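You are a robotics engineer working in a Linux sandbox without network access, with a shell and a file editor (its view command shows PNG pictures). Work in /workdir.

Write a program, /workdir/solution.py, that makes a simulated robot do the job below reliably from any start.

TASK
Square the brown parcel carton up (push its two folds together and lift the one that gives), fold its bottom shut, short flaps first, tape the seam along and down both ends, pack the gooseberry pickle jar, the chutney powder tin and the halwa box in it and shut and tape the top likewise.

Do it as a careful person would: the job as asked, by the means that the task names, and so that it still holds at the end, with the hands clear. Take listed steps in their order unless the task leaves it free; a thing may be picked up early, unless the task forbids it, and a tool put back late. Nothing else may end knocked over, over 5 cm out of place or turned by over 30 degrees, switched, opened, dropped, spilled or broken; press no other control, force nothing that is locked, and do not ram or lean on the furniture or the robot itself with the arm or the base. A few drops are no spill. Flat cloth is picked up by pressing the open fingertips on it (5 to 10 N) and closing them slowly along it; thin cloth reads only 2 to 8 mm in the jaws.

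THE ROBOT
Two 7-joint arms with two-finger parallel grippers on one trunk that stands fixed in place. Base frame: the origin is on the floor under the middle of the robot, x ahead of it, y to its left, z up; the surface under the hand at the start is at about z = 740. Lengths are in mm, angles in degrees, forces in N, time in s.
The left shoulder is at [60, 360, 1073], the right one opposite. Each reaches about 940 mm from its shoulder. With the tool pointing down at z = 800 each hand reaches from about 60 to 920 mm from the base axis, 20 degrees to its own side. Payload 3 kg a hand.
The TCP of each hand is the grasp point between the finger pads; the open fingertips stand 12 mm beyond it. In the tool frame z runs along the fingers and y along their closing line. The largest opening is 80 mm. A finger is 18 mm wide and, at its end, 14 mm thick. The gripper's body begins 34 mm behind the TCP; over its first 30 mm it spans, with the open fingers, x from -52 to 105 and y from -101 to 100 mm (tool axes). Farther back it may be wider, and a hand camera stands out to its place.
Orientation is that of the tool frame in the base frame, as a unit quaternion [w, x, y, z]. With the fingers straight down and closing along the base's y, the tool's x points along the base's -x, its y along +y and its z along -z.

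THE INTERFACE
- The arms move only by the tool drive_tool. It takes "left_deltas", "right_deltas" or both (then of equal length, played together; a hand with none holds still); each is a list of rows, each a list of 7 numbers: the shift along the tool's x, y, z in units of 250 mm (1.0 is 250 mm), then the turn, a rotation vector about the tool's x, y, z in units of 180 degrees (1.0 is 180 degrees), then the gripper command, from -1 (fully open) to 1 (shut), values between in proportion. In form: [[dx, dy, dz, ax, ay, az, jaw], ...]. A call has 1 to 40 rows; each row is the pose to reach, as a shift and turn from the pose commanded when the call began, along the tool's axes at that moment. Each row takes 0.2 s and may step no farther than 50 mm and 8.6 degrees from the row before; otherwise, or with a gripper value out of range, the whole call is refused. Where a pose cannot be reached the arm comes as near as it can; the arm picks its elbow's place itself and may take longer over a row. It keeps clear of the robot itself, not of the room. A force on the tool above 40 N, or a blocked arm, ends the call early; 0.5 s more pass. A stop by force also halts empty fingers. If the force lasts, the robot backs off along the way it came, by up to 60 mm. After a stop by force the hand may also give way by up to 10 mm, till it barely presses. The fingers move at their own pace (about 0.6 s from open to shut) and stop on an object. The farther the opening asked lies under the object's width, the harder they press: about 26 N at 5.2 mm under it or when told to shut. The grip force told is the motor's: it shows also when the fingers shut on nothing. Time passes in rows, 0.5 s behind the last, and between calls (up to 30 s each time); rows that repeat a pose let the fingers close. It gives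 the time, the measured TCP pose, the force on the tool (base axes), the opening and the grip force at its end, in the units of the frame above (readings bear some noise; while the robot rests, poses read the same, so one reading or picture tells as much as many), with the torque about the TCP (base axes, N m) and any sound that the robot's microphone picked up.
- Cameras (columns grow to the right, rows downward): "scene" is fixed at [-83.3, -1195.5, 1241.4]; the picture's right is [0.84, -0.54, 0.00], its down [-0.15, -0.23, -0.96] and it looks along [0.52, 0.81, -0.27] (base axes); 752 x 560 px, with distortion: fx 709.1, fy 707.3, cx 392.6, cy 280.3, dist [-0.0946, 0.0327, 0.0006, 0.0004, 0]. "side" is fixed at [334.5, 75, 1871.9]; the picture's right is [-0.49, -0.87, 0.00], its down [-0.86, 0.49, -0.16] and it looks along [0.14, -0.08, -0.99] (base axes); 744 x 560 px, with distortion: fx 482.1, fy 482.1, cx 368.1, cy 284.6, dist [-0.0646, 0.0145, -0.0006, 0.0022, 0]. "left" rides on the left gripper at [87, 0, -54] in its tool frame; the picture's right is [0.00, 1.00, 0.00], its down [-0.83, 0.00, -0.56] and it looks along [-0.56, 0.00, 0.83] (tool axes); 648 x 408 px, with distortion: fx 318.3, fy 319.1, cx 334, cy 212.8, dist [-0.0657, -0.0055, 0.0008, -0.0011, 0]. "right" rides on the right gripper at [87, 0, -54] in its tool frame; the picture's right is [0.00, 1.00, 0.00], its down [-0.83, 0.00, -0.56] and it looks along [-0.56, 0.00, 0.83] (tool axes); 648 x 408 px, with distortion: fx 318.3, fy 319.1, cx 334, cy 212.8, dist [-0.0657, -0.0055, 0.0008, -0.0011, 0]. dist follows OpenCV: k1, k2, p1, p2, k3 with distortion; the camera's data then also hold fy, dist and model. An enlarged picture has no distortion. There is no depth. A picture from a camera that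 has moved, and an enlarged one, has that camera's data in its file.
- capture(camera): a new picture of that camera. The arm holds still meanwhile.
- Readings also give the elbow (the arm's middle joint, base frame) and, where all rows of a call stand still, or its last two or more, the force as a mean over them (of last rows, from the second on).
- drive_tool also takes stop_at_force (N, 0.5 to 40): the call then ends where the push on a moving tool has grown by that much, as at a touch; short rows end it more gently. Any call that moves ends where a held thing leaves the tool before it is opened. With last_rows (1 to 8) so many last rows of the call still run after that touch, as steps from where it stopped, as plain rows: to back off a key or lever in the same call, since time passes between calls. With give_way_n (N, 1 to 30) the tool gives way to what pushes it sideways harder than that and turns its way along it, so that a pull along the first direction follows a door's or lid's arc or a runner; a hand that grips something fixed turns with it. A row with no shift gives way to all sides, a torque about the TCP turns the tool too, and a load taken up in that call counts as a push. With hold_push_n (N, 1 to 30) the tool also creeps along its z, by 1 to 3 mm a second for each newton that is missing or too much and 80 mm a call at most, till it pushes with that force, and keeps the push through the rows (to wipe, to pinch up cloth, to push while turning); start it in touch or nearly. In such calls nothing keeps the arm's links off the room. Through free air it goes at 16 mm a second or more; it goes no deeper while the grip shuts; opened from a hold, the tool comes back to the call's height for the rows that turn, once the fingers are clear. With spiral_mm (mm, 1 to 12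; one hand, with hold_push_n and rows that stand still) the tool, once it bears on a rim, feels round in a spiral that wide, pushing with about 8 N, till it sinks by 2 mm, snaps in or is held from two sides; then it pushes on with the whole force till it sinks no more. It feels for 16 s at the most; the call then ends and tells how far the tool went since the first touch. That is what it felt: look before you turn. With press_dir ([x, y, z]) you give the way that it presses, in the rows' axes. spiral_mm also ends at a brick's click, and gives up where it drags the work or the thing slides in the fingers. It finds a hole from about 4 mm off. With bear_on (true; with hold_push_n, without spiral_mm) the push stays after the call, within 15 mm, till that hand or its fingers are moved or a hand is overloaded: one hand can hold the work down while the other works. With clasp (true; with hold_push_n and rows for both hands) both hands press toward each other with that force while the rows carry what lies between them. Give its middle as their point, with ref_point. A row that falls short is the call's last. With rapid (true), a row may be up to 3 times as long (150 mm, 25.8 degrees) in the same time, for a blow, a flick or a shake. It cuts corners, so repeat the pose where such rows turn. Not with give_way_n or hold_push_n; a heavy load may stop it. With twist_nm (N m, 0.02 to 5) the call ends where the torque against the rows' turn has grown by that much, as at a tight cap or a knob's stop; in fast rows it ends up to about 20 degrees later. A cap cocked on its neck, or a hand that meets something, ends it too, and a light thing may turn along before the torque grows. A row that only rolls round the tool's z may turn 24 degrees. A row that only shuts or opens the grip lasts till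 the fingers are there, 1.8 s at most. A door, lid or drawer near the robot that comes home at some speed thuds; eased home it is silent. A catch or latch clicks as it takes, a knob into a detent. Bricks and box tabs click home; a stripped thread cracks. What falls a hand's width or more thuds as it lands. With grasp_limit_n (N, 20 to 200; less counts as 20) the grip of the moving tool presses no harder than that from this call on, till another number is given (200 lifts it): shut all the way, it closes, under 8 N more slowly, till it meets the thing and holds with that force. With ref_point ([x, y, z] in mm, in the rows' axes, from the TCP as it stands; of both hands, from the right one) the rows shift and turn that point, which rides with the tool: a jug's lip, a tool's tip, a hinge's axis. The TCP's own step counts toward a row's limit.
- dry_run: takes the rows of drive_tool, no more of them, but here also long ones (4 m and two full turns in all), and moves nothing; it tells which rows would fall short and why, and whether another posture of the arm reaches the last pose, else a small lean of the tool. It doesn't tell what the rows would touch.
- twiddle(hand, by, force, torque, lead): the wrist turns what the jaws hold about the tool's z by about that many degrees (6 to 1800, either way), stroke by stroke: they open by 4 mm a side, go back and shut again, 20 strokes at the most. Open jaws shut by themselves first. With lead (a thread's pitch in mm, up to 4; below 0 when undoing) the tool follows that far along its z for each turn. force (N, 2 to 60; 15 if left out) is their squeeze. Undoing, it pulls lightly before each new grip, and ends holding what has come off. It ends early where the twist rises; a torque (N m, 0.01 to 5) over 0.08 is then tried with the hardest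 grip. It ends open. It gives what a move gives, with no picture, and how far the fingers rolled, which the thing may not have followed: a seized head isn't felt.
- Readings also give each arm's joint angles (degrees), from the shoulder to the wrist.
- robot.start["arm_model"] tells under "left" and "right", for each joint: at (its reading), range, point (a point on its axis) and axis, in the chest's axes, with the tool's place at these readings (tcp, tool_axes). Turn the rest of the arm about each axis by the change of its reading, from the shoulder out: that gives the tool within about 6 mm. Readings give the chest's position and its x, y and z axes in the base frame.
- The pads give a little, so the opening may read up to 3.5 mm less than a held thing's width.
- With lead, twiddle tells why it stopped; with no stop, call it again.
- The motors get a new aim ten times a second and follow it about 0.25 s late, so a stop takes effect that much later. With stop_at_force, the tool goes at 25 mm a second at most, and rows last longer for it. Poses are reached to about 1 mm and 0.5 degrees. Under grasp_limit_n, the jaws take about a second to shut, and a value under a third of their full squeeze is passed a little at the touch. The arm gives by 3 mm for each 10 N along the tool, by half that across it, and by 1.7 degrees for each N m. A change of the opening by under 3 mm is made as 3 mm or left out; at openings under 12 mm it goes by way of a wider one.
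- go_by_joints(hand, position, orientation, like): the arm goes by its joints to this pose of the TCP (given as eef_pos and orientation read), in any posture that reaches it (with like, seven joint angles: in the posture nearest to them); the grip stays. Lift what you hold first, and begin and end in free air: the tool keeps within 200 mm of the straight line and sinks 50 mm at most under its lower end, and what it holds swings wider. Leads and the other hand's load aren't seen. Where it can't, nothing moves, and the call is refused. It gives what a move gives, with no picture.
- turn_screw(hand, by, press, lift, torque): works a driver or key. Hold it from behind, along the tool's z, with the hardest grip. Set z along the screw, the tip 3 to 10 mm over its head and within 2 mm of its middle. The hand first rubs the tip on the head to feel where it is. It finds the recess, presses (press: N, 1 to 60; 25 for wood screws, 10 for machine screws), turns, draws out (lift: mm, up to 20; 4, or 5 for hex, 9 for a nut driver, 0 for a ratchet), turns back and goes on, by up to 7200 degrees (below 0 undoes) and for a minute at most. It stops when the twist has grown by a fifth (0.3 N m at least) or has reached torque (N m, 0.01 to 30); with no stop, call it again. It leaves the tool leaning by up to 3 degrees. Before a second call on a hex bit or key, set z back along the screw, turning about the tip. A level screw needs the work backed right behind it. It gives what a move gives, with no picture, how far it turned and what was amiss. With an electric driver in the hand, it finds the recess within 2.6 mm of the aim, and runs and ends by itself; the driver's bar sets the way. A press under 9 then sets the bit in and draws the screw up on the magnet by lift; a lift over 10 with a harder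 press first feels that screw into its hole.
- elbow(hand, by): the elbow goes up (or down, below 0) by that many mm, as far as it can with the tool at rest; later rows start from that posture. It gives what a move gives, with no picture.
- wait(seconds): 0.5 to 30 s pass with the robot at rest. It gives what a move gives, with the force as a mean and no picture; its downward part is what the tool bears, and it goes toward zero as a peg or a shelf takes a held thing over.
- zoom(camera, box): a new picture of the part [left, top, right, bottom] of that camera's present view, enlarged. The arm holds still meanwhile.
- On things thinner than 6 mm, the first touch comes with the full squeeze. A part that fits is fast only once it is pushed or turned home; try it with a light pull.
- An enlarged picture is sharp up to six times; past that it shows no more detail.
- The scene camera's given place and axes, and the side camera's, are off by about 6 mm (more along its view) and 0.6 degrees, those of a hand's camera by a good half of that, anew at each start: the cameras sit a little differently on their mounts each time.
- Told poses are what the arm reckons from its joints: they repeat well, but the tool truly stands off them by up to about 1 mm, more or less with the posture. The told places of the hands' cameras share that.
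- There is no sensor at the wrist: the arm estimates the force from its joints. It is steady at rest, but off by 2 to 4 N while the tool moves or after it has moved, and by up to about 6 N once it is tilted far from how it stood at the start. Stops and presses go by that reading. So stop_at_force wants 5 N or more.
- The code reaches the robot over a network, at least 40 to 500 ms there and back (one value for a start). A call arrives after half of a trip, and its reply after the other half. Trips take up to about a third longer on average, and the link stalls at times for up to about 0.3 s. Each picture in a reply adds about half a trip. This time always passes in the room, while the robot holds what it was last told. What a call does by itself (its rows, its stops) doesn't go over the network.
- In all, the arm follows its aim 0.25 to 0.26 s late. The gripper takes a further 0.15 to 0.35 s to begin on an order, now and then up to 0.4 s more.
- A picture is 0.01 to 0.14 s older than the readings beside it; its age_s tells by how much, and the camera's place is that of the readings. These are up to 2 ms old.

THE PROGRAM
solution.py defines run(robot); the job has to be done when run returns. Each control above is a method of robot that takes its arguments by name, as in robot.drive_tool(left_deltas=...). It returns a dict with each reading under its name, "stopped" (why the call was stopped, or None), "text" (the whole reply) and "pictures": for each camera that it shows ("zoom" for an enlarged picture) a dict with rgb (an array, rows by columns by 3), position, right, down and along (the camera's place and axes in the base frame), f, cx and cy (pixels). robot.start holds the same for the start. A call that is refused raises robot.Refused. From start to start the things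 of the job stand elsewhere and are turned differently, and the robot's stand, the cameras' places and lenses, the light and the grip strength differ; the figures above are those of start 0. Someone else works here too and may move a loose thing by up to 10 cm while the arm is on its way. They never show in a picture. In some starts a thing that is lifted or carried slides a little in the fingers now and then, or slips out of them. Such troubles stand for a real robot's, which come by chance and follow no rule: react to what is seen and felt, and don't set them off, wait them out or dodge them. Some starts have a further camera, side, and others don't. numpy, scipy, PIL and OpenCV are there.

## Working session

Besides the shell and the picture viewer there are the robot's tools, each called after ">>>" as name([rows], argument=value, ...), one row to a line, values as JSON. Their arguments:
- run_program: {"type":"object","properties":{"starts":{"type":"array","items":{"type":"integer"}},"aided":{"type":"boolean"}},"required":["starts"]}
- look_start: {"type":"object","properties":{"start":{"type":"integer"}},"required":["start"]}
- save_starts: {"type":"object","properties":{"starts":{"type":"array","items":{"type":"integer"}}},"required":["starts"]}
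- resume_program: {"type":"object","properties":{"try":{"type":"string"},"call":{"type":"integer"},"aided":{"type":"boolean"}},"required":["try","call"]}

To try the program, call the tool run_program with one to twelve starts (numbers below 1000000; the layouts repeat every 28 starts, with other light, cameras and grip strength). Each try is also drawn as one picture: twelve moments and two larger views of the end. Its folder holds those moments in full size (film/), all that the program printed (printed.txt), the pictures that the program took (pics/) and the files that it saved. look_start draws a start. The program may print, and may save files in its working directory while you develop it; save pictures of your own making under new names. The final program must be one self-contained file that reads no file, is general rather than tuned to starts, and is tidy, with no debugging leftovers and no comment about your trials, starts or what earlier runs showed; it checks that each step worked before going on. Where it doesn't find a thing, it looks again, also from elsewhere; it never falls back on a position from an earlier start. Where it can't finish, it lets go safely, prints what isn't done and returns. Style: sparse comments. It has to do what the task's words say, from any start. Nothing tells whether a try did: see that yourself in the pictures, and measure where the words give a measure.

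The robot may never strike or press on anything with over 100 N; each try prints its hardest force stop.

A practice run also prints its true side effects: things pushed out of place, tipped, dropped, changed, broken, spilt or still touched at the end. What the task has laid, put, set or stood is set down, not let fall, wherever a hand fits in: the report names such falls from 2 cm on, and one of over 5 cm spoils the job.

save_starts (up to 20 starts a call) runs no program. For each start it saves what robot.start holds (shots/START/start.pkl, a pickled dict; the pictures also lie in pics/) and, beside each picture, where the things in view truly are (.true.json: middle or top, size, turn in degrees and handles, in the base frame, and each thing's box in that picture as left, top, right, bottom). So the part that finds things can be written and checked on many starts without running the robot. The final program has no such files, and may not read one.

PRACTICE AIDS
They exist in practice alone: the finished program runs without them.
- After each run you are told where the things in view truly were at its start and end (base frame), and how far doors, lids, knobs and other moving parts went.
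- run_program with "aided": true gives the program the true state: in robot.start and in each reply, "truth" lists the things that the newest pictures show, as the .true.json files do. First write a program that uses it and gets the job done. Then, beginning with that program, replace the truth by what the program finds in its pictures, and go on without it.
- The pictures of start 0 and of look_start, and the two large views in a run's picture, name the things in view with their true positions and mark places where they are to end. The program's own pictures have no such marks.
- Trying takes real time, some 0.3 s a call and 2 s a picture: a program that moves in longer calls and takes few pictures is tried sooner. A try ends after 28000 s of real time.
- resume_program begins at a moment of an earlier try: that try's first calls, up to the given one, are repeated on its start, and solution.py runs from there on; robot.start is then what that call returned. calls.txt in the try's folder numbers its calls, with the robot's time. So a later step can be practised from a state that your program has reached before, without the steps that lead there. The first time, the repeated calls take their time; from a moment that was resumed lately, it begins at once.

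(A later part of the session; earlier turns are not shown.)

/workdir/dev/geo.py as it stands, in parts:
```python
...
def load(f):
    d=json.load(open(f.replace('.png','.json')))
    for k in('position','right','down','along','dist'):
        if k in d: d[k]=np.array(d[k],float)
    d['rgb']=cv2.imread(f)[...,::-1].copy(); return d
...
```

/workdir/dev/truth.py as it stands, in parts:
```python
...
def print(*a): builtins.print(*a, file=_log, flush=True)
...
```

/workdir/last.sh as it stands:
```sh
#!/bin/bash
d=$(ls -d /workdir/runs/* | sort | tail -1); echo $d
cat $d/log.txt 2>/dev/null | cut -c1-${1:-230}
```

>>> resume_program(try="060_start21", call=48)

```text
start 21: the program ran to its end; ended at 146 s after 4 calls; force stops 0; side effects: none; picture: runs/065_start21/film.png
truly, at the start (base frame, mm): brown parcel carton middle [490.0, -10.0, 742.0], turned -90.0 degrees; gooseberry pickle jar middle [606.0, 249.0, 782.0], turned 59.0 degrees; brown parcel carton inside top [445.0, -10.0, 813.0], turned -90.0 degrees; chutney powder tin middle [529.0, 295.0, 783.0], turned 59.0 degrees; halwa box middle [452.0, 341.0, 778.0], turned 59.0 degrees; brown parcel carton back wall middle [490.0, -150.0, 751.0], turned to 178.0 degrees (shut 90.0, open 0.0); brown parcel carton left wall middle [490.0, 20.0, 748.0], turned to 2.0 degrees (shut 90.0, open 0.0); brown parcel carton back bottom flap middle [404.0, -150.0, 751.0], turned to 0.0 degrees (shut 90.0, open 0.0); brown parcel carton right wall middle [490.0, -180.0, 744.0], turned to 2.0 degrees (shut 90.0, open 0.0); brown parcel carton front bottom flap middle [404.0, -10.0, 742.0], turned to 0.0 degrees (shut 90.0, open 0.0); brown parcel carton back top flap middle [576.0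, -150.0, 751.0], turned to 0.0 degrees (shut 90.0, open 0.0); brown parcel carton left bottom flap middle [408.0, 20.0, 748.0], turned to 0.0 degrees (shut 90.0, open 0.0); brown parcel carton front top flap middle [576.0, -10.0, 742.0], turned to 0.0 degrees (shut 90.0, open 0.0); brown parcel carton right bottom flap middle [408.0, -180.0, 744.0], turned to -0.0 degrees (shut 90.0, open 0.0); brown parcel carton left top flap middle [572.0, 20.0, 748.0], turned to 0.0 degrees (shut 90.0, open 0.0); food board middle [529.0, 295.0, 744.0], turned 59.0 degrees
truly, at the end (base frame, mm): brown parcel carton middle [396.0, -107.0, 861.0], turned -98.0 degrees; gooseberry pickle jar middle [606.0, 249.0, 782.0], turned 59.0 degrees; brown parcel carton inside top [468.0, -117.0, 906.0], turned -98.0 degrees; chutney powder tin middle [529.0, 295.0, 783.0], turned 59.0 degrees; halwa box middle [452.0, 341.0, 778.0], turned 59.0 degrees; brown parcel carton front bottom flap middle [396.0, -106.0, 948.0], turned to -1.0 degrees (shut 90.0, open 0.0); brown parcel carton left bottom flap middle [475.0, -49.0, 928.0], turned to 55.6 degrees (shut 90.0, open 0.0); brown parcel carton right bottom flap middle [459.0, -191.0, 926.0], turned to 59.8 degrees (shut 90.0, open 0.0); brown parcel carton back bottom flap middle [538.0, -135.0, 948.0], turned to -0.9 degrees (shut 90.0, open 0.0); brown parcel carton right wall middle [453.0, -222.0, 861.0], turned to 86.4 degrees (shut 90.0, open 0.0); brown parcel carton left wall middle [481.0, -20.0, 861.0], turned to 86.4 degrees (shut 90.0, open 0.0); brown parcel carton back wall middle [537.0, -135.0, 861.0], turned to 93.6 degrees (shut 90.0, open 0.0)
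truly, parts that move: brown parcel carton back wall turns from 90 (shut) to 0 (open) degrees: 178 at the start, 93.6 to 178 on the way, 93.6 at the end; brown parcel carton left wall turns from 90 (shut) to 0 (open) degrees: 2 at the start, 2 to 86.4 on the way, 86.4 at the end; brown parcel carton back bottom flap turns from 90 (shut) to 0 (open) degrees: 0 at the start, -0.9 to 0 on the way, -0.9 at the end; brown parcel carton right wall turns from 90 (shut) to 0 (open) degrees: 2 at the start, 2 to 86.4 on the way, 86.4 at the end; brown parcel carton front bottom flap turns from 90 (shut) to 0 (open) degrees: 0 at the start, -1 to 0 on the way, -1 at the end; brown parcel carton back top flap turns from 90 (shut) to 0 (open) degrees: 0 at the start, 0 to 0 on the way, 0 at the end; brown parcel carton left bottom flap turns from 90 (shut) to 0 (open) degrees: 0 at the start, 0 to 55.6 on the way, 55.6 at the end; brown parcel carton front top flap turns from 90 (shut) to 0 (open) degrees: 0 at the start, 0 to 0 on the way, 0 at the end
```

```bash
cd /workdir; ./last.sh 900; python3 -c "
import pickle; s=pickle.load(open('shots/21/start.pkl','rb')); print(s['arm_model']['left']['range'])"
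```

```text
/workdir/runs/065_start21
== 6 fold the long bottom flaps #48 t0 real0
{'stopped': None, 'text': 'every row is in reach', 'every row is in reach': ''} 0.22313857078552246
{'stopped': None, 'text': 'left hand would fall short: row 2, 3 (row 2: the arm is stretched; short by 279.0 mm and 0.0 degrees; another posture of the arm reaches the last pose)', 'left hand would fall short': 'row 2, 3 (row 2: the arm is stretched; short by 279.0 mm and 0.0 degrees; another posture of the arm reaches the last pose)'} 0.37798023223876953
{'stopped': None, 'text': 'left hand would fall short: row 2 (row 2: the arm would meet the other arm; short by 68.0 mm and 0.0 degrees; another posture of the arm reaches the last pose)\nright hand would fall short: row 2 (row 2: the arm would meet the other arm; short by 47.0 mm and 0.0 degrees; another posture of the arm reaches the last pose)', 'left hand would fall short': 'row 2 (row 2: the arm would meet the other arm; short by 68.0 mm and 0.0 degrees; another posture of the arm reaches the last pose)', 'right hand would fall short': 'row 2 (row 2: the arm would meet the other arm; short by 47.0 mm and 0.0 degrees; another posture of the arm reaches the last pose)'} 0.4950087070465088
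{'stopped': None, 'text': 'every row is in reach', 'every row is in reach': ''} 0.19032645225524902
== end #48 t0 real1
[[-164.0, 164.0], [-99.0, 99.0], [-164.0, 164.0], [6.0, 174.0], [-164.0, 164.0], [-33.0, 179.0], [-209.0, 119.0]]
```

```bash
cd /workdir; ls; wc -l p/*.py dev/*.py; cat p/00_base.py p/10_arm.py p/15_ground.py
```

```text
cl.py
dev
exp1.py
exp2.py
exp3.py
fl.py
fp.py
gun.py
kin.py
kt.py
kt10.py
kt2.py
kt3.py
kt4.py
kt5.py
kt6.py
kt7.py
kt8.py
kt9.py
last.sh
lay.py
lib0.py
lib1.py
log.txt
mont.py
off.py
p
pics
pk.py
runs
shots
solution.py
sq.py
start0
t1.py
view
   107 p/00_base.py
    86 p/10_arm.py
    65 p/15_ground.py
   175 p/20_rig.py
    76 p/30_poses.py
   177 p/35_ways.py
    85 p/38_models.py
   280 p/40_eyes.py
    94 p/45_layout.py
   183 p/50_job.py
     8 dev/build.py
    34 dev/col.py
    78 dev/fake.py
    43 dev/geo.py
    70 dev/m_full.py
    16 dev/m_survey.py
    26 dev/pv.py
    12 dev/s1.py
    16 dev/s2.py
    11 dev/s3.py
    27 dev/s4.py
    19 dev/s5.py
    11 dev/s6.py
    16 dev/s7.py
    40 dev/scan.py
    16 dev/t1.py
    17 dev/t2.py
    43 dev/truth.py
    20 dev/v1.py
    15 dev/v2.py
    17 dev/x.py
  1883 total
"""Erect a flat carton, tape its bottom, pack three items and tape its top.

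Carton axes: e runs along its length (to the robot's right), n across it (away from the robot).
Lengths are in mm, angles in degrees. A hand pose is (position, rotation matrix[, opening]).
"""
import dataclasses
import functools
import itertools
import math

import cv2
import numpy as np
from scipy.ndimage import gaussian_filter1d, map_coordinates
from scipy.optimize import least_squares
from scipy.spatial.transform import Rotation

TABLE = 740.0
HANDS = ('left', 'right')
SIDE = {'left': -1, 'right': 1}


class Failed(Exception):
    """A step could not be done."""


# ---------------------------------------------------------------- geometry

def V(*a):
    return np.array(a, float)


def sind(a):
    return math.sin(math.radians(a))


def cosd(a):
    return math.cos(math.radians(a))


def wrap(a, period=360):
    return (a + period / 2) % period - period / 2


def unit(v):
    return np.asarray(v, float) / np.linalg.norm(v)


def heading(a):
    return V(cosd(a), sind(a), 0)


def azimuth(v):
    return math.degrees(math.atan2(v[1], v[0]))


def rot(axis, deg):
    return cv2.Rodrigues(unit(axis) * math.radians(deg))[0]


def rotvec(R):
    return Rotation.from_matrix(R).as_rotvec()


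def frame(z, x):
    """Tool axes with the fingers along z and the camera towards x."""
    z = unit(z)
    x = unit(x - z * (x @ z))
    return np.column_stack([x, np.cross(z, x), z])


def tip_at(point, R, x=0.0, y=0.0):
    """Hand pose that puts the point (x, y) of the fingertips' end face at point."""
    return point - R @ V(x, y, 12), R


def shifted(pose, by):
    return (pose[0] + by, *pose[1:])


def between(a, b, rows):
    turn = rotvec(a[1].T @ b[1])
    return [(a[0] + (b[0] - a[0]) * t, a[1] @ cv2.Rodrigues(turn * t)[0]) for t in np.arange(1, rows + 1) / rows]


def row_count(a, b, step, turn):
    angle = math.degrees(np.linalg.norm(rotvec(a[1].T @ b[1])))
    return max(1, math.ceil(np.linalg.norm(b[0] - a[0]) / step), math.ceil(angle / turn))


X, Y, UP = np.eye(3)
DOWN = frame(-UP, -X)


class Spot:
    """A place and heading on the table."""

    def __init__(self, x, y, yaw):
        self.c, self.yaw = V(x, y, TABLE), yaw
        self.e, self.n = heading(yaw), heading(yaw + 90)

    def at(self, s=0.0, n=0.0, z=0.0):
        return self.c + self.e * s + self.n * n + UP * z

    def moved(self, s=0.0, n=0.0):
        return Spot(*self.at(s, n)[:2], self.yaw)


# ---------------------------------------------------------------- arms

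STRETCHED = 27.0  # elbow angle of the longest reach

# Solids are modelled as rows of spheres (x, y, z, radius).
HAND = np.array([(0, y, z, 9) for y in (-32, 0, 32) for z in (3, -12, -27)]
                + [(0, y, z, 22) for y in np.linspace(-80, 80, 7) for z in (-55, -80)]
                + [(-36, 0, -66, 19), (89, 0, -69, 21), (62, 0, -82, 10), (45, 0, -95, 10)]
                + [(0, 0, z, 46) for z in (-125, -160, -210, -245)], float)
GUN = np.array([(-83, 28, 27, 55), (-133, -8, 43, 30), (-179, -33, 58, 20), (57, 0, -19, 16), (90, 0, -29, 16)], float)


def placed(solid, pose):
    return np.column_stack([solid[:, :3] @ pose[1].T + pose[0], solid[:, 3]])


def gap(a, b):
    return float((np.linalg.norm(a[:, None, :3] - b[None, :, :3], axis=2) - a[:, None, 3] - b[None, :, 3]).min())


class Arm:
    """Kinematics of one arm, used to choose postures."""

    def __init__(self, start, hand):
        model, chest = start['arm_model'][hand], np.array(start['chest axes'], float).T
        origin = np.array(start['chest position'], float)
        self.side, self.zero = SIDE[hand], np.array(model['at'], float)
        self.low, self.high = np.array(model['range'], float).T
        self.low[3] = max(self.low[3], STRETCHED)
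        self.points = np.array(model['point'], float) @ chest.T + origin
        self.axes = np.array([unit(chest @ a) for a in np.array(model['axis'], float)])
        self.tcp = chest @ np.array(model['tcp'], float) + origin
        self.tool = Rotation.from_matrix(chest @ np.array(model['tool_axes'], float).T).as_matrix()
        self.skew = np.array([np.cross(np.eye(3), a) for a in self.axes])

    def forward(self, q):
        a = np.radians(q - self.zero)[:, None, None]
        turns = np.eye(3) + np.sin(a) * self.skew + (1 - np.cos(a)) * (self.skew @ self.skew)
        R, t, points, axes = np.eye(3), np.zeros(3), np.empty((7, 3)), np.empty((7, 3))
        for i in range(7):
            points[i], axes[i] = R @ self.points[i] + t, R @ self.axes[i]
            R = R @ turns[i]
            t = points[i] - R @ self.points[i]
        return R @ self.tcp + t, R @ self.tool, points, axes

    def solve(self, q, pose, relax=2, steps=20):
        """Joint angles near q for the pose, and their distance from the limits (below 0: not reached)."""
        for i in range(relax + steps):
            p, R, points, axes = self.forward(q)
            miss = np.r_[(pose[0] - p) / 300, cv2.Rodrigues(pose[1] @ R.T)[0][:, 0]]
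            if i >= relax and np.linalg.norm(miss) < 2e-3:
                return q, float(np.minimum(q - self.low, self.high - q).min())
            J = np.vstack([np.cross(axes, p - points).T / 300, axes.T])
            inverse = J.T @ np.linalg.inv(J @ J.T + 1e-4 * np.eye(6))
            move = inverse @ miss
            if i < relax:
                inward = -0.06 * ((2 * q - self.low - self.high) / (self.high - self.low)) ** 5
                move += inward - inverse @ (J @ inward)
            move *= min(1.0, 0.35 / max(1e-9, abs(move).max()))
            q = np.clip(q + np.degrees(move), self.low, self.high)
        return q, -100 * float(np.linalg.norm(miss))

    def follow(self, q, way):
        """Postures along the way, and the smallest margin met."""
        q, worst = self.solve(np.array(q, float), way[0], steps=60)
        postures = [q]
        for a, b in zip(way, way[1:]):
            for pose in between(a, b, row_count(a, b, 70, 20)):
                q, margin = self.solve(q, pose)
                worst = min(worst, margin)
            postures.append(q)
        return postures, worst



    def body(self, q):
        """Spheres around the links and, after these, around the hand."""
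        p, R, points, axes = self.forward(q)
        shoulder, elbow, wrist = points[0], points[3], points[4]
        upper, fore, across = unit(points[2] - shoulder), axes[4] * np.sign(axes[4] @ (wrist - elbow)), axes[5] * self.side
        links = ([(*(shoulder - UP * k), 65) for k in (0, 100, 200)] + [(*(shoulder + axes[1] * k), 58) for k in (-75, 75)]
                 + [(*(shoulder + upper * k), 58) for k in (110, 170, 230)] + [(*(elbow + axes[3] * k), 55) for k in (-58, 0, 58)]
                 + [(*(wrist - fore * k + across * out), r) for k, out, r in (
                     (320, 0, 54), (265, 0, 54), (220, 0, 54), (180, 50, 42), (140, 80, 28), (100, 88, 28), (55, 95, 28),
                     (0, 30, 50), (0, 82, 50), (0, -5, 45))])
        return np.vstack([links, placed(HAND, (p, R))])


# ---------------------------------------------------------------- table map

def rectangle(spot, s, n):
    return np.array([spot.at(a, b) for a, b in ((s[0], n[0]), (s[1], n[0]), (s[1], n[1]), (s[0], n[1]))])


def circle(middle, radius):
    return np.array([middle + radius * heading(a) for a in range(0, 360, 15)])


def dotted(outline, z=0.0):
    """Points along a closed outline, as spheres without a radius."""
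    points = np.vstack([np.linspace(a, b, 2 + int(np.linalg.norm(b - a) / 20)) for a, b in zip(outline, np.roll(outline, 1, 0))])
    return np.column_stack([points + UP * z, np.zeros(len(points))])


def gun_outlines(spot):
    head = np.vstack([circle(spot.at(36.5, 11), 53), circle(spot.at(141, -50), 13), spot.at(-21, -30), spot.at(150, -10)])
    return [cv2.convexHull(head[:, :2].astype(np.float32))[:, 0], rectangle(spot, (-153, -21), (-30, -5))]


class Ground:
    """Map of the table top and of what stands on it."""
    CELL, CORNER, SHAPE = 4.0, V(100, -900), (260, 400)

    def __init__(self):
        self.things, self.table = {}, None

    def points(self):
        cells = np.stack(np.indices(self.SHAPE), -1)
        return np.dstack([self.CORNER + cells * self.CELL, np.full(self.SHAPE, TABLE)])

    def look_up(self, field, points):
        cells = np.clip(np.rint((points[:, :2] - self.CORNER) / self.CELL).astype(int), 0, np.array(self.SHAPE) - 1)
        return field[cells[:, 0], cells[:, 1]]

    def fill(self, outlines):
        mask = np.zeros(self.SHAPE, np.uint8)
        for outline in outlines:
            cells = (outline[:, :2] - self.CORNER) / self.CELL
            cv2.fillPoly(mask, [np.rint(cells[:, ::-1] * 16).astype(np.int32)], 1, shift=4)
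        return mask > 0

    def distance(self, mask):
        """Distance of each cell from the masked area, negative within it."""
        outside, inside = (cv2.distanceTransform(m.astype(np.uint8), cv2.DIST_L2, 5) for m in (~mask, mask))
        return np.minimum(outside - inside, 500) * self.CELL

    def mark(self, name, top, outlines):
        self.things[name] = top, self.distance(self.fill(outlines))

    def clearance(self, solid, ignore=()):
        least = 1000.0
        for name, (top, field) in self.things.items():
            if name not in ignore:
                aside, above = self.look_up(field, solid), solid[:, 2] - TABLE - top
                apart = np.where((aside > 0) & (above > 0), np.hypot(aside, above), np.maximum(aside, above))
                least = min(least, float((apart - solid[:, 3]).min()))
        return least

    def support(self, points):
        """How far the points lie within the table's edges."""
        return float(-self.look_up(self.table, points).max())
```

```bash
cd /workdir; cat p/20_rig.py p/30_poses.py
```

```text
# ---------------------------------------------------------------- motion

class Blocked(Failed):
    """A move ended early."""


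def key(left=None, right=None, step=45, turn=8):
    """One waypoint of a way; a hand without a pose holds still. step and turn set the speed."""
    return {'left': left, 'right': right, 'step': step, 'turn': turn}


def pair(pose_of, step=45, turn=8):
    return key(pose_of(-1), pose_of(1), step, turn)


def jaws(pose, opening):
    return pose[0], pose[1], opening


def tracks(way):
    """The poses of each hand that the way uses, in step with each other and closely spaced."""
    poses = {h: [k[h] for k in way] for h in HANDS if any(k[h] for k in way)}
    for own in poses.values():
        for i, pose in enumerate(own):
            own[i] = pose or (own[i - 1] if i else next(p for p in own if p))
    out = {h: own[:1] for h, own in poses.items()}
    for i in range(1, len(way)):
        rows = max(row_count(own[i - 1], own[i], 50, 15) for own in poses.values())
        for h, own in poses.items():
            out[h] += between(own[i - 1], own[i], rows)
    return out


class Rig:
    """The robot, driven by hand poses in the base frame."""

    def __init__(self, robot, ground):
        self.robot, self.reply, self.ground = robot, robot.start, ground
        self.arms = {h: Arm(robot.start, h) for h in HANDS}
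        self.aim = {h: jaws(self.pose(h), 80) for h in HANDS}
        self.load = dict.fromkeys(HANDS)
        self.heard = ''

    def pose(self, hand):
        w, x, y, z = self.reply[hand + '_orientation']
        return V(*self.reply[hand + '_eef_pos']), Rotation.from_quat([x, y, z, w]).as_matrix()

    def joints(self, hand):
        return V(*self.reply[hand + '_joint angles'])

    def opening(self, hand):
        return self.reply[hand + '_grip_width']

    def force(self, hand):
        return V(*self.reply[hand + '_ft_force'])

    def send(self, control, **arguments):
        try:
            self.reply = getattr(self.robot, control)(**arguments)
        except self.robot.Refused as refusal:
            raise Blocked(str(refusal)) from None
        self.heard += ' '.join(line for line in self.reply['text'].split('\n') if line.startswith('heard'))

    def resume(self, hands):
        for h in hands:
            self.aim[h] = jaws(self.pose(h), self.aim[h][2])

    def follow(self, way, **options):
        """Drive along the way. Returns False if stop_at_force ended it."""
        rows = {h: [] for h in HANDS if any(k[h] for k in way)}
        at = {h: self.aim[h] for h in rows}
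        for k in way:
            to = {h: (*k[h], at[h][2])[:3] if k[h] else at[h] for h in rows}
            count = max(row_count(at[h], to[h], k['step'], k['turn']) for h in rows)
            for h in rows:
                rows[h] += [jaws(pose, to[h][2]) for pose in between(at[h], to[h], count)]
            at = to
        total = len(next(iter(rows.values())))
        return all(self.drive({h: own[i:i + 40] for h, own in rows.items()}, options) for i in range(0, total, 40))

    def drive(self, rows, options):
        deltas = {}
        for h, own in rows.items():
            origin, axes, _ = self.aim[h]
            deltas[h + '_deltas'] = [[*(axes.T @ (p - origin) / 250).tolist(), *(rotvec(axes.T @ R) / math.pi).tolist(), 1 - w / 40]
                                     for p, R, w in own]
        self.send('drive_tool', **deltas, **options)
        self.aim.update({h: own[-1] for h, own in rows.items()})
        why = self.reply['stopped']
        if not why and 'out of reach' in self.reply['text']:
            why = 'a pose is out of reach'
        if not why:
            return True
        self.resume(rows)
        if 'stop_at_force' in options and 'limit' not in why and 'force' in why:
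            return False
        raise Blocked(why)

    def jump(self, hand, pose, posture):
        x, y, z, w = Rotation.from_matrix(pose[1]).as_quat().tolist()
        self.send('go_by_joints', hand=hand, position=pose[0].tolist(), orientation=[w, x, y, z], like=posture.tolist())
        self.resume([hand])
        if self.reply['stopped']:
            raise Blocked(self.reply['stopped'])

    def solid(self, hand, q):
        body = self.arms[hand].body(q)
        if self.load[hand] is None:
            return body
        return np.vstack([body, placed(self.load[hand], self.arms[hand].forward(q))])

    def postures(self, hand, track):
        """Ways for the arm to follow the track, best first: (worth, postures, whether it needs a change of posture)."""
        arm, now = self.arms[hand], self.joints(hand)
        lead, lead_margin = arm.follow(now, [self.pose(hand), track[0]])
        starts, middle = [(lead[-1], False)] * (lead_margin > 3), len(track) // 2
        seeds = V(0, 10, 40, 120, 0, 70, -40) + np.random.default_rng(1).normal(size=(16, 7)) * V(40, 35, 40, 20, 70, 25, 80)
        for seed in seeds:
            q, margin = arm.solve(np.clip(seed, arm.low, arm.high), track[middle], relax=25, steps=40)
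            if margin > 0:
                q = arm.follow(q, track[middle::-1])[0][-1]
                if all(abs(q - other).max() > 12 for other, _ in starts):
                    starts.append((q, True))
        found = []
        for q, change in starts:
            qs, margin = arm.follow(q, track)
            links = np.vstack([arm.body(q)[11:-len(HAND)] for q in qs])
            room = min(self.ground.clearance(links), (links[:, 2] - links[:, 3]).min() - TABLE - 30)
            found.append((min(margin, room / 3, 22) - 6 * change - 0.004 * abs(q - now).sum(), qs, change))
        return sorted(found, key=lambda f: -f[0])[:5]

    def ease(self, hand, way):
        """The worth of the hand's best postures for the way."""
        return max((worth for worth, _, _ in self.postures(hand, tracks(way)[hand])), default=-100)

    def plan(self, way):
        """The best postures for the way, with the arms clear of each other: (worth, track, postures, change) by hand."""
        track, choices = tracks(way), []
        for h in HANDS:
            if h in track:
                choices.append([(worth, [self.solid(h, q) for q in qs], qs[0], change)
                                for worth, qs, change in self.postures(h, track[h])])
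            else:
                choices.append([(30, itertools.repeat(self.solid(h, self.joints(h))), None, False)])

        def worth(both):
            apart = min(gap(a, b) for a, b in zip(both[0][1], both[1][1]))
            return min(both[0][0], both[1][0], (apart - 25) / 2) + 0.1 * (both[0][0] + both[1][0])

        best = max(itertools.product(*choices), key=worth, default=None)
        if best is None:
            raise Blocked('no posture reaches the work')
        return worth(best), {h: choice[2] for h, choice in zip(HANDS, best) if choice[3]}

    def enter(self, way, spot):
        """Bring the hands to the way's start, by way of high poses on their own sides of the spot."""
        first = {h: own[0] for h, own in tracks(way).items()}
        outer = {}
        for h, (p, R, *_) in first.items():
            y = spot.c[1] - SIDE[h] * max(190, SIDE[h] * (spot.c[1] - p[1]))
            outer[h] = V(min(p[0], 520), y, max(p[2], TABLE + (350 if self.load[h] is None else 430))), R
        changes = self.plan([key(**outer)] + way)[1]
        for h, posture in changes.items():
            self.change_posture(h, outer[h], posture)
        self.follow([key(**outer), key(**{h: next(k[h] for k in way if k[h]) for h in first})])

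    def change_posture(self, hand, pose, posture):
        other, now = HANDS[hand == 'left'], self.joints(hand)
        swept = np.vstack([self.solid(hand, now + (posture - now) * t) for t in np.linspace(0, 1, 15)])
        if gap(swept, self.solid(other, self.joints(other))) < 50:
            p, R, _ = self.aim[other]
            self.follow([key(**{other: (V(420, -SIDE[other] * 480, max(p[2], TABLE + 400)), R)})])
        self.jump(hand, pose, posture)
# ---------------------------------------------------------------- hand poses

def heel_pose(tube, s, z, lean):
    """Left fingertips against the left fold of the lying carton."""
    R = frame(tube.e * sind(lean) - UP * cosd(lean), tube.e)
    return tip_at(tube.at(s, 0, z + 18 * sind(lean)), R, 9)


def fold_pose(tube, s, z):
    """Right fingertips against the right fold of the lying carton."""
    return tip_at(tube.at(s, 0, z), frame(-UP, -tube.e), 9)


def straddle_pose(tube, angle, dz, lean, ds=0.0):
    """Right hand with one finger on the lying carton's upper wall and one beside its corner."""
    R = frame(-tube.e * sind(lean) - UP * cosd(lean), -tube.n)
    return tip_at(tube.at(65 + 140 * cosd(angle) + ds, 0, 7 + 140 * sind(angle) + dz), R, 0, 20)


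def crease_pose(box, side, hinge, inset, dz):
    """Fingertips on a short flap, inset from its hinge."""
    R = frame(-side * box.e * cosd(37) - UP * sind(37), UP)
    return tip_at(box.at(side * (101.7 - inset), 0, hinge + dz), R, -9)


def keeper_pose(box, z, n=-28.0, lean=0.0):
    """Left hand with one finger on each short flap."""
    return tip_at(box.at(0, n, z), frame(box.n * sind(lean) - UP * cosd(lean), -box.n))


def flap_pose(box, side, hinge, angle, reach, lean, x, back=0.0):
    """The fingers touch a long flap that is folded in by angle, reach from its hinge, at x and back from their ends."""
    R = frame(-side * box.n * sind(lean) - UP * cosd(lean), side * box.n)
    inset, z = reach * sind(angle) - 1.8 * cosd(angle), reach * cosd(angle) + 1.8 * sind(angle)
    return tip_at(box.at(0, side * (71.7 - inset), hinge + z) + R[:, 2] * back, R, x)


def spread_pose(box, side, angle, out=0.0, dz=0.0):
    """Fingertips on the inner face of a long top flap that is folded out by angle."""
    lean = np.interp(angle, [10, 65], [24, 6])
    R = frame(-side * box.n * sind(lean) - UP * cosd(lean), side * box.n)
    edge, back = (9, 14) if angle < 90 + lean else (-9, 30)
    slope = max(lean, angle)
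    n = 71.7 + 70 * sind(angle) - back * sind(slope) - 1.8 * cosd(angle) + out
    z = 103 + 70 * cosd(angle) - back * cosd(slope) + 1.8 * sind(angle) + dz
    return tip_at(box.at(0, side * n, z), R, edge)


def seam_pose(box, s, z, lean=0.0, n=0.0):
    """Left hand with one finger on each long flap."""
    return tip_at(box.at(s, n, z), frame(box.e * sind(lean) - UP * cosd(lean), box.e))


def clasp_pose(box, side, tilt, lift=0.0, squeeze=0.0):
    """Fingertips on an end wall of the upturned carton, which has rolled away by tilt."""
    roll, up = rot(box.e, -tilt), rot(box.e, 50) @ UP
    R = frame(-side * box.e * cosd(12) - up * sind(12), up)
    middle = box.at(0, 0, 87 * cosd(tilt) + 73.3 * sind(tilt) + lift)
    return middle + roll @ (side * box.e * (103.5 - squeeze) - box.n * 38 + UP * 58 - R @ V(9, 0, 12)), roll @ R


def nudge_pose(box, side, squeeze, z):
    """Open fingertips against an end wall."""
    return tip_at(box.at(side * (103.5 - squeeze), 0, z), frame(-side * box.e - UP, UP), 9)


GUN_IN_HAND = frame(V(sind(18), 0, -cosd(18)), -X)


def roller_pose(box, s, z, pitch, lean=0.0, n=0.0):
    """Right hand holding the gun with its roller across the seam; pitch 0 has the handle above the roller."""
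    x = -UP * cosd(pitch) - box.e * sind(pitch)
    gun = rot(box.e, lean) @ np.column_stack([x, np.cross(box.n, x), box.n])
    return box.at(s, n, z) - gun @ V(188.5, -33, 0), gun @ GUN_IN_HAND
```

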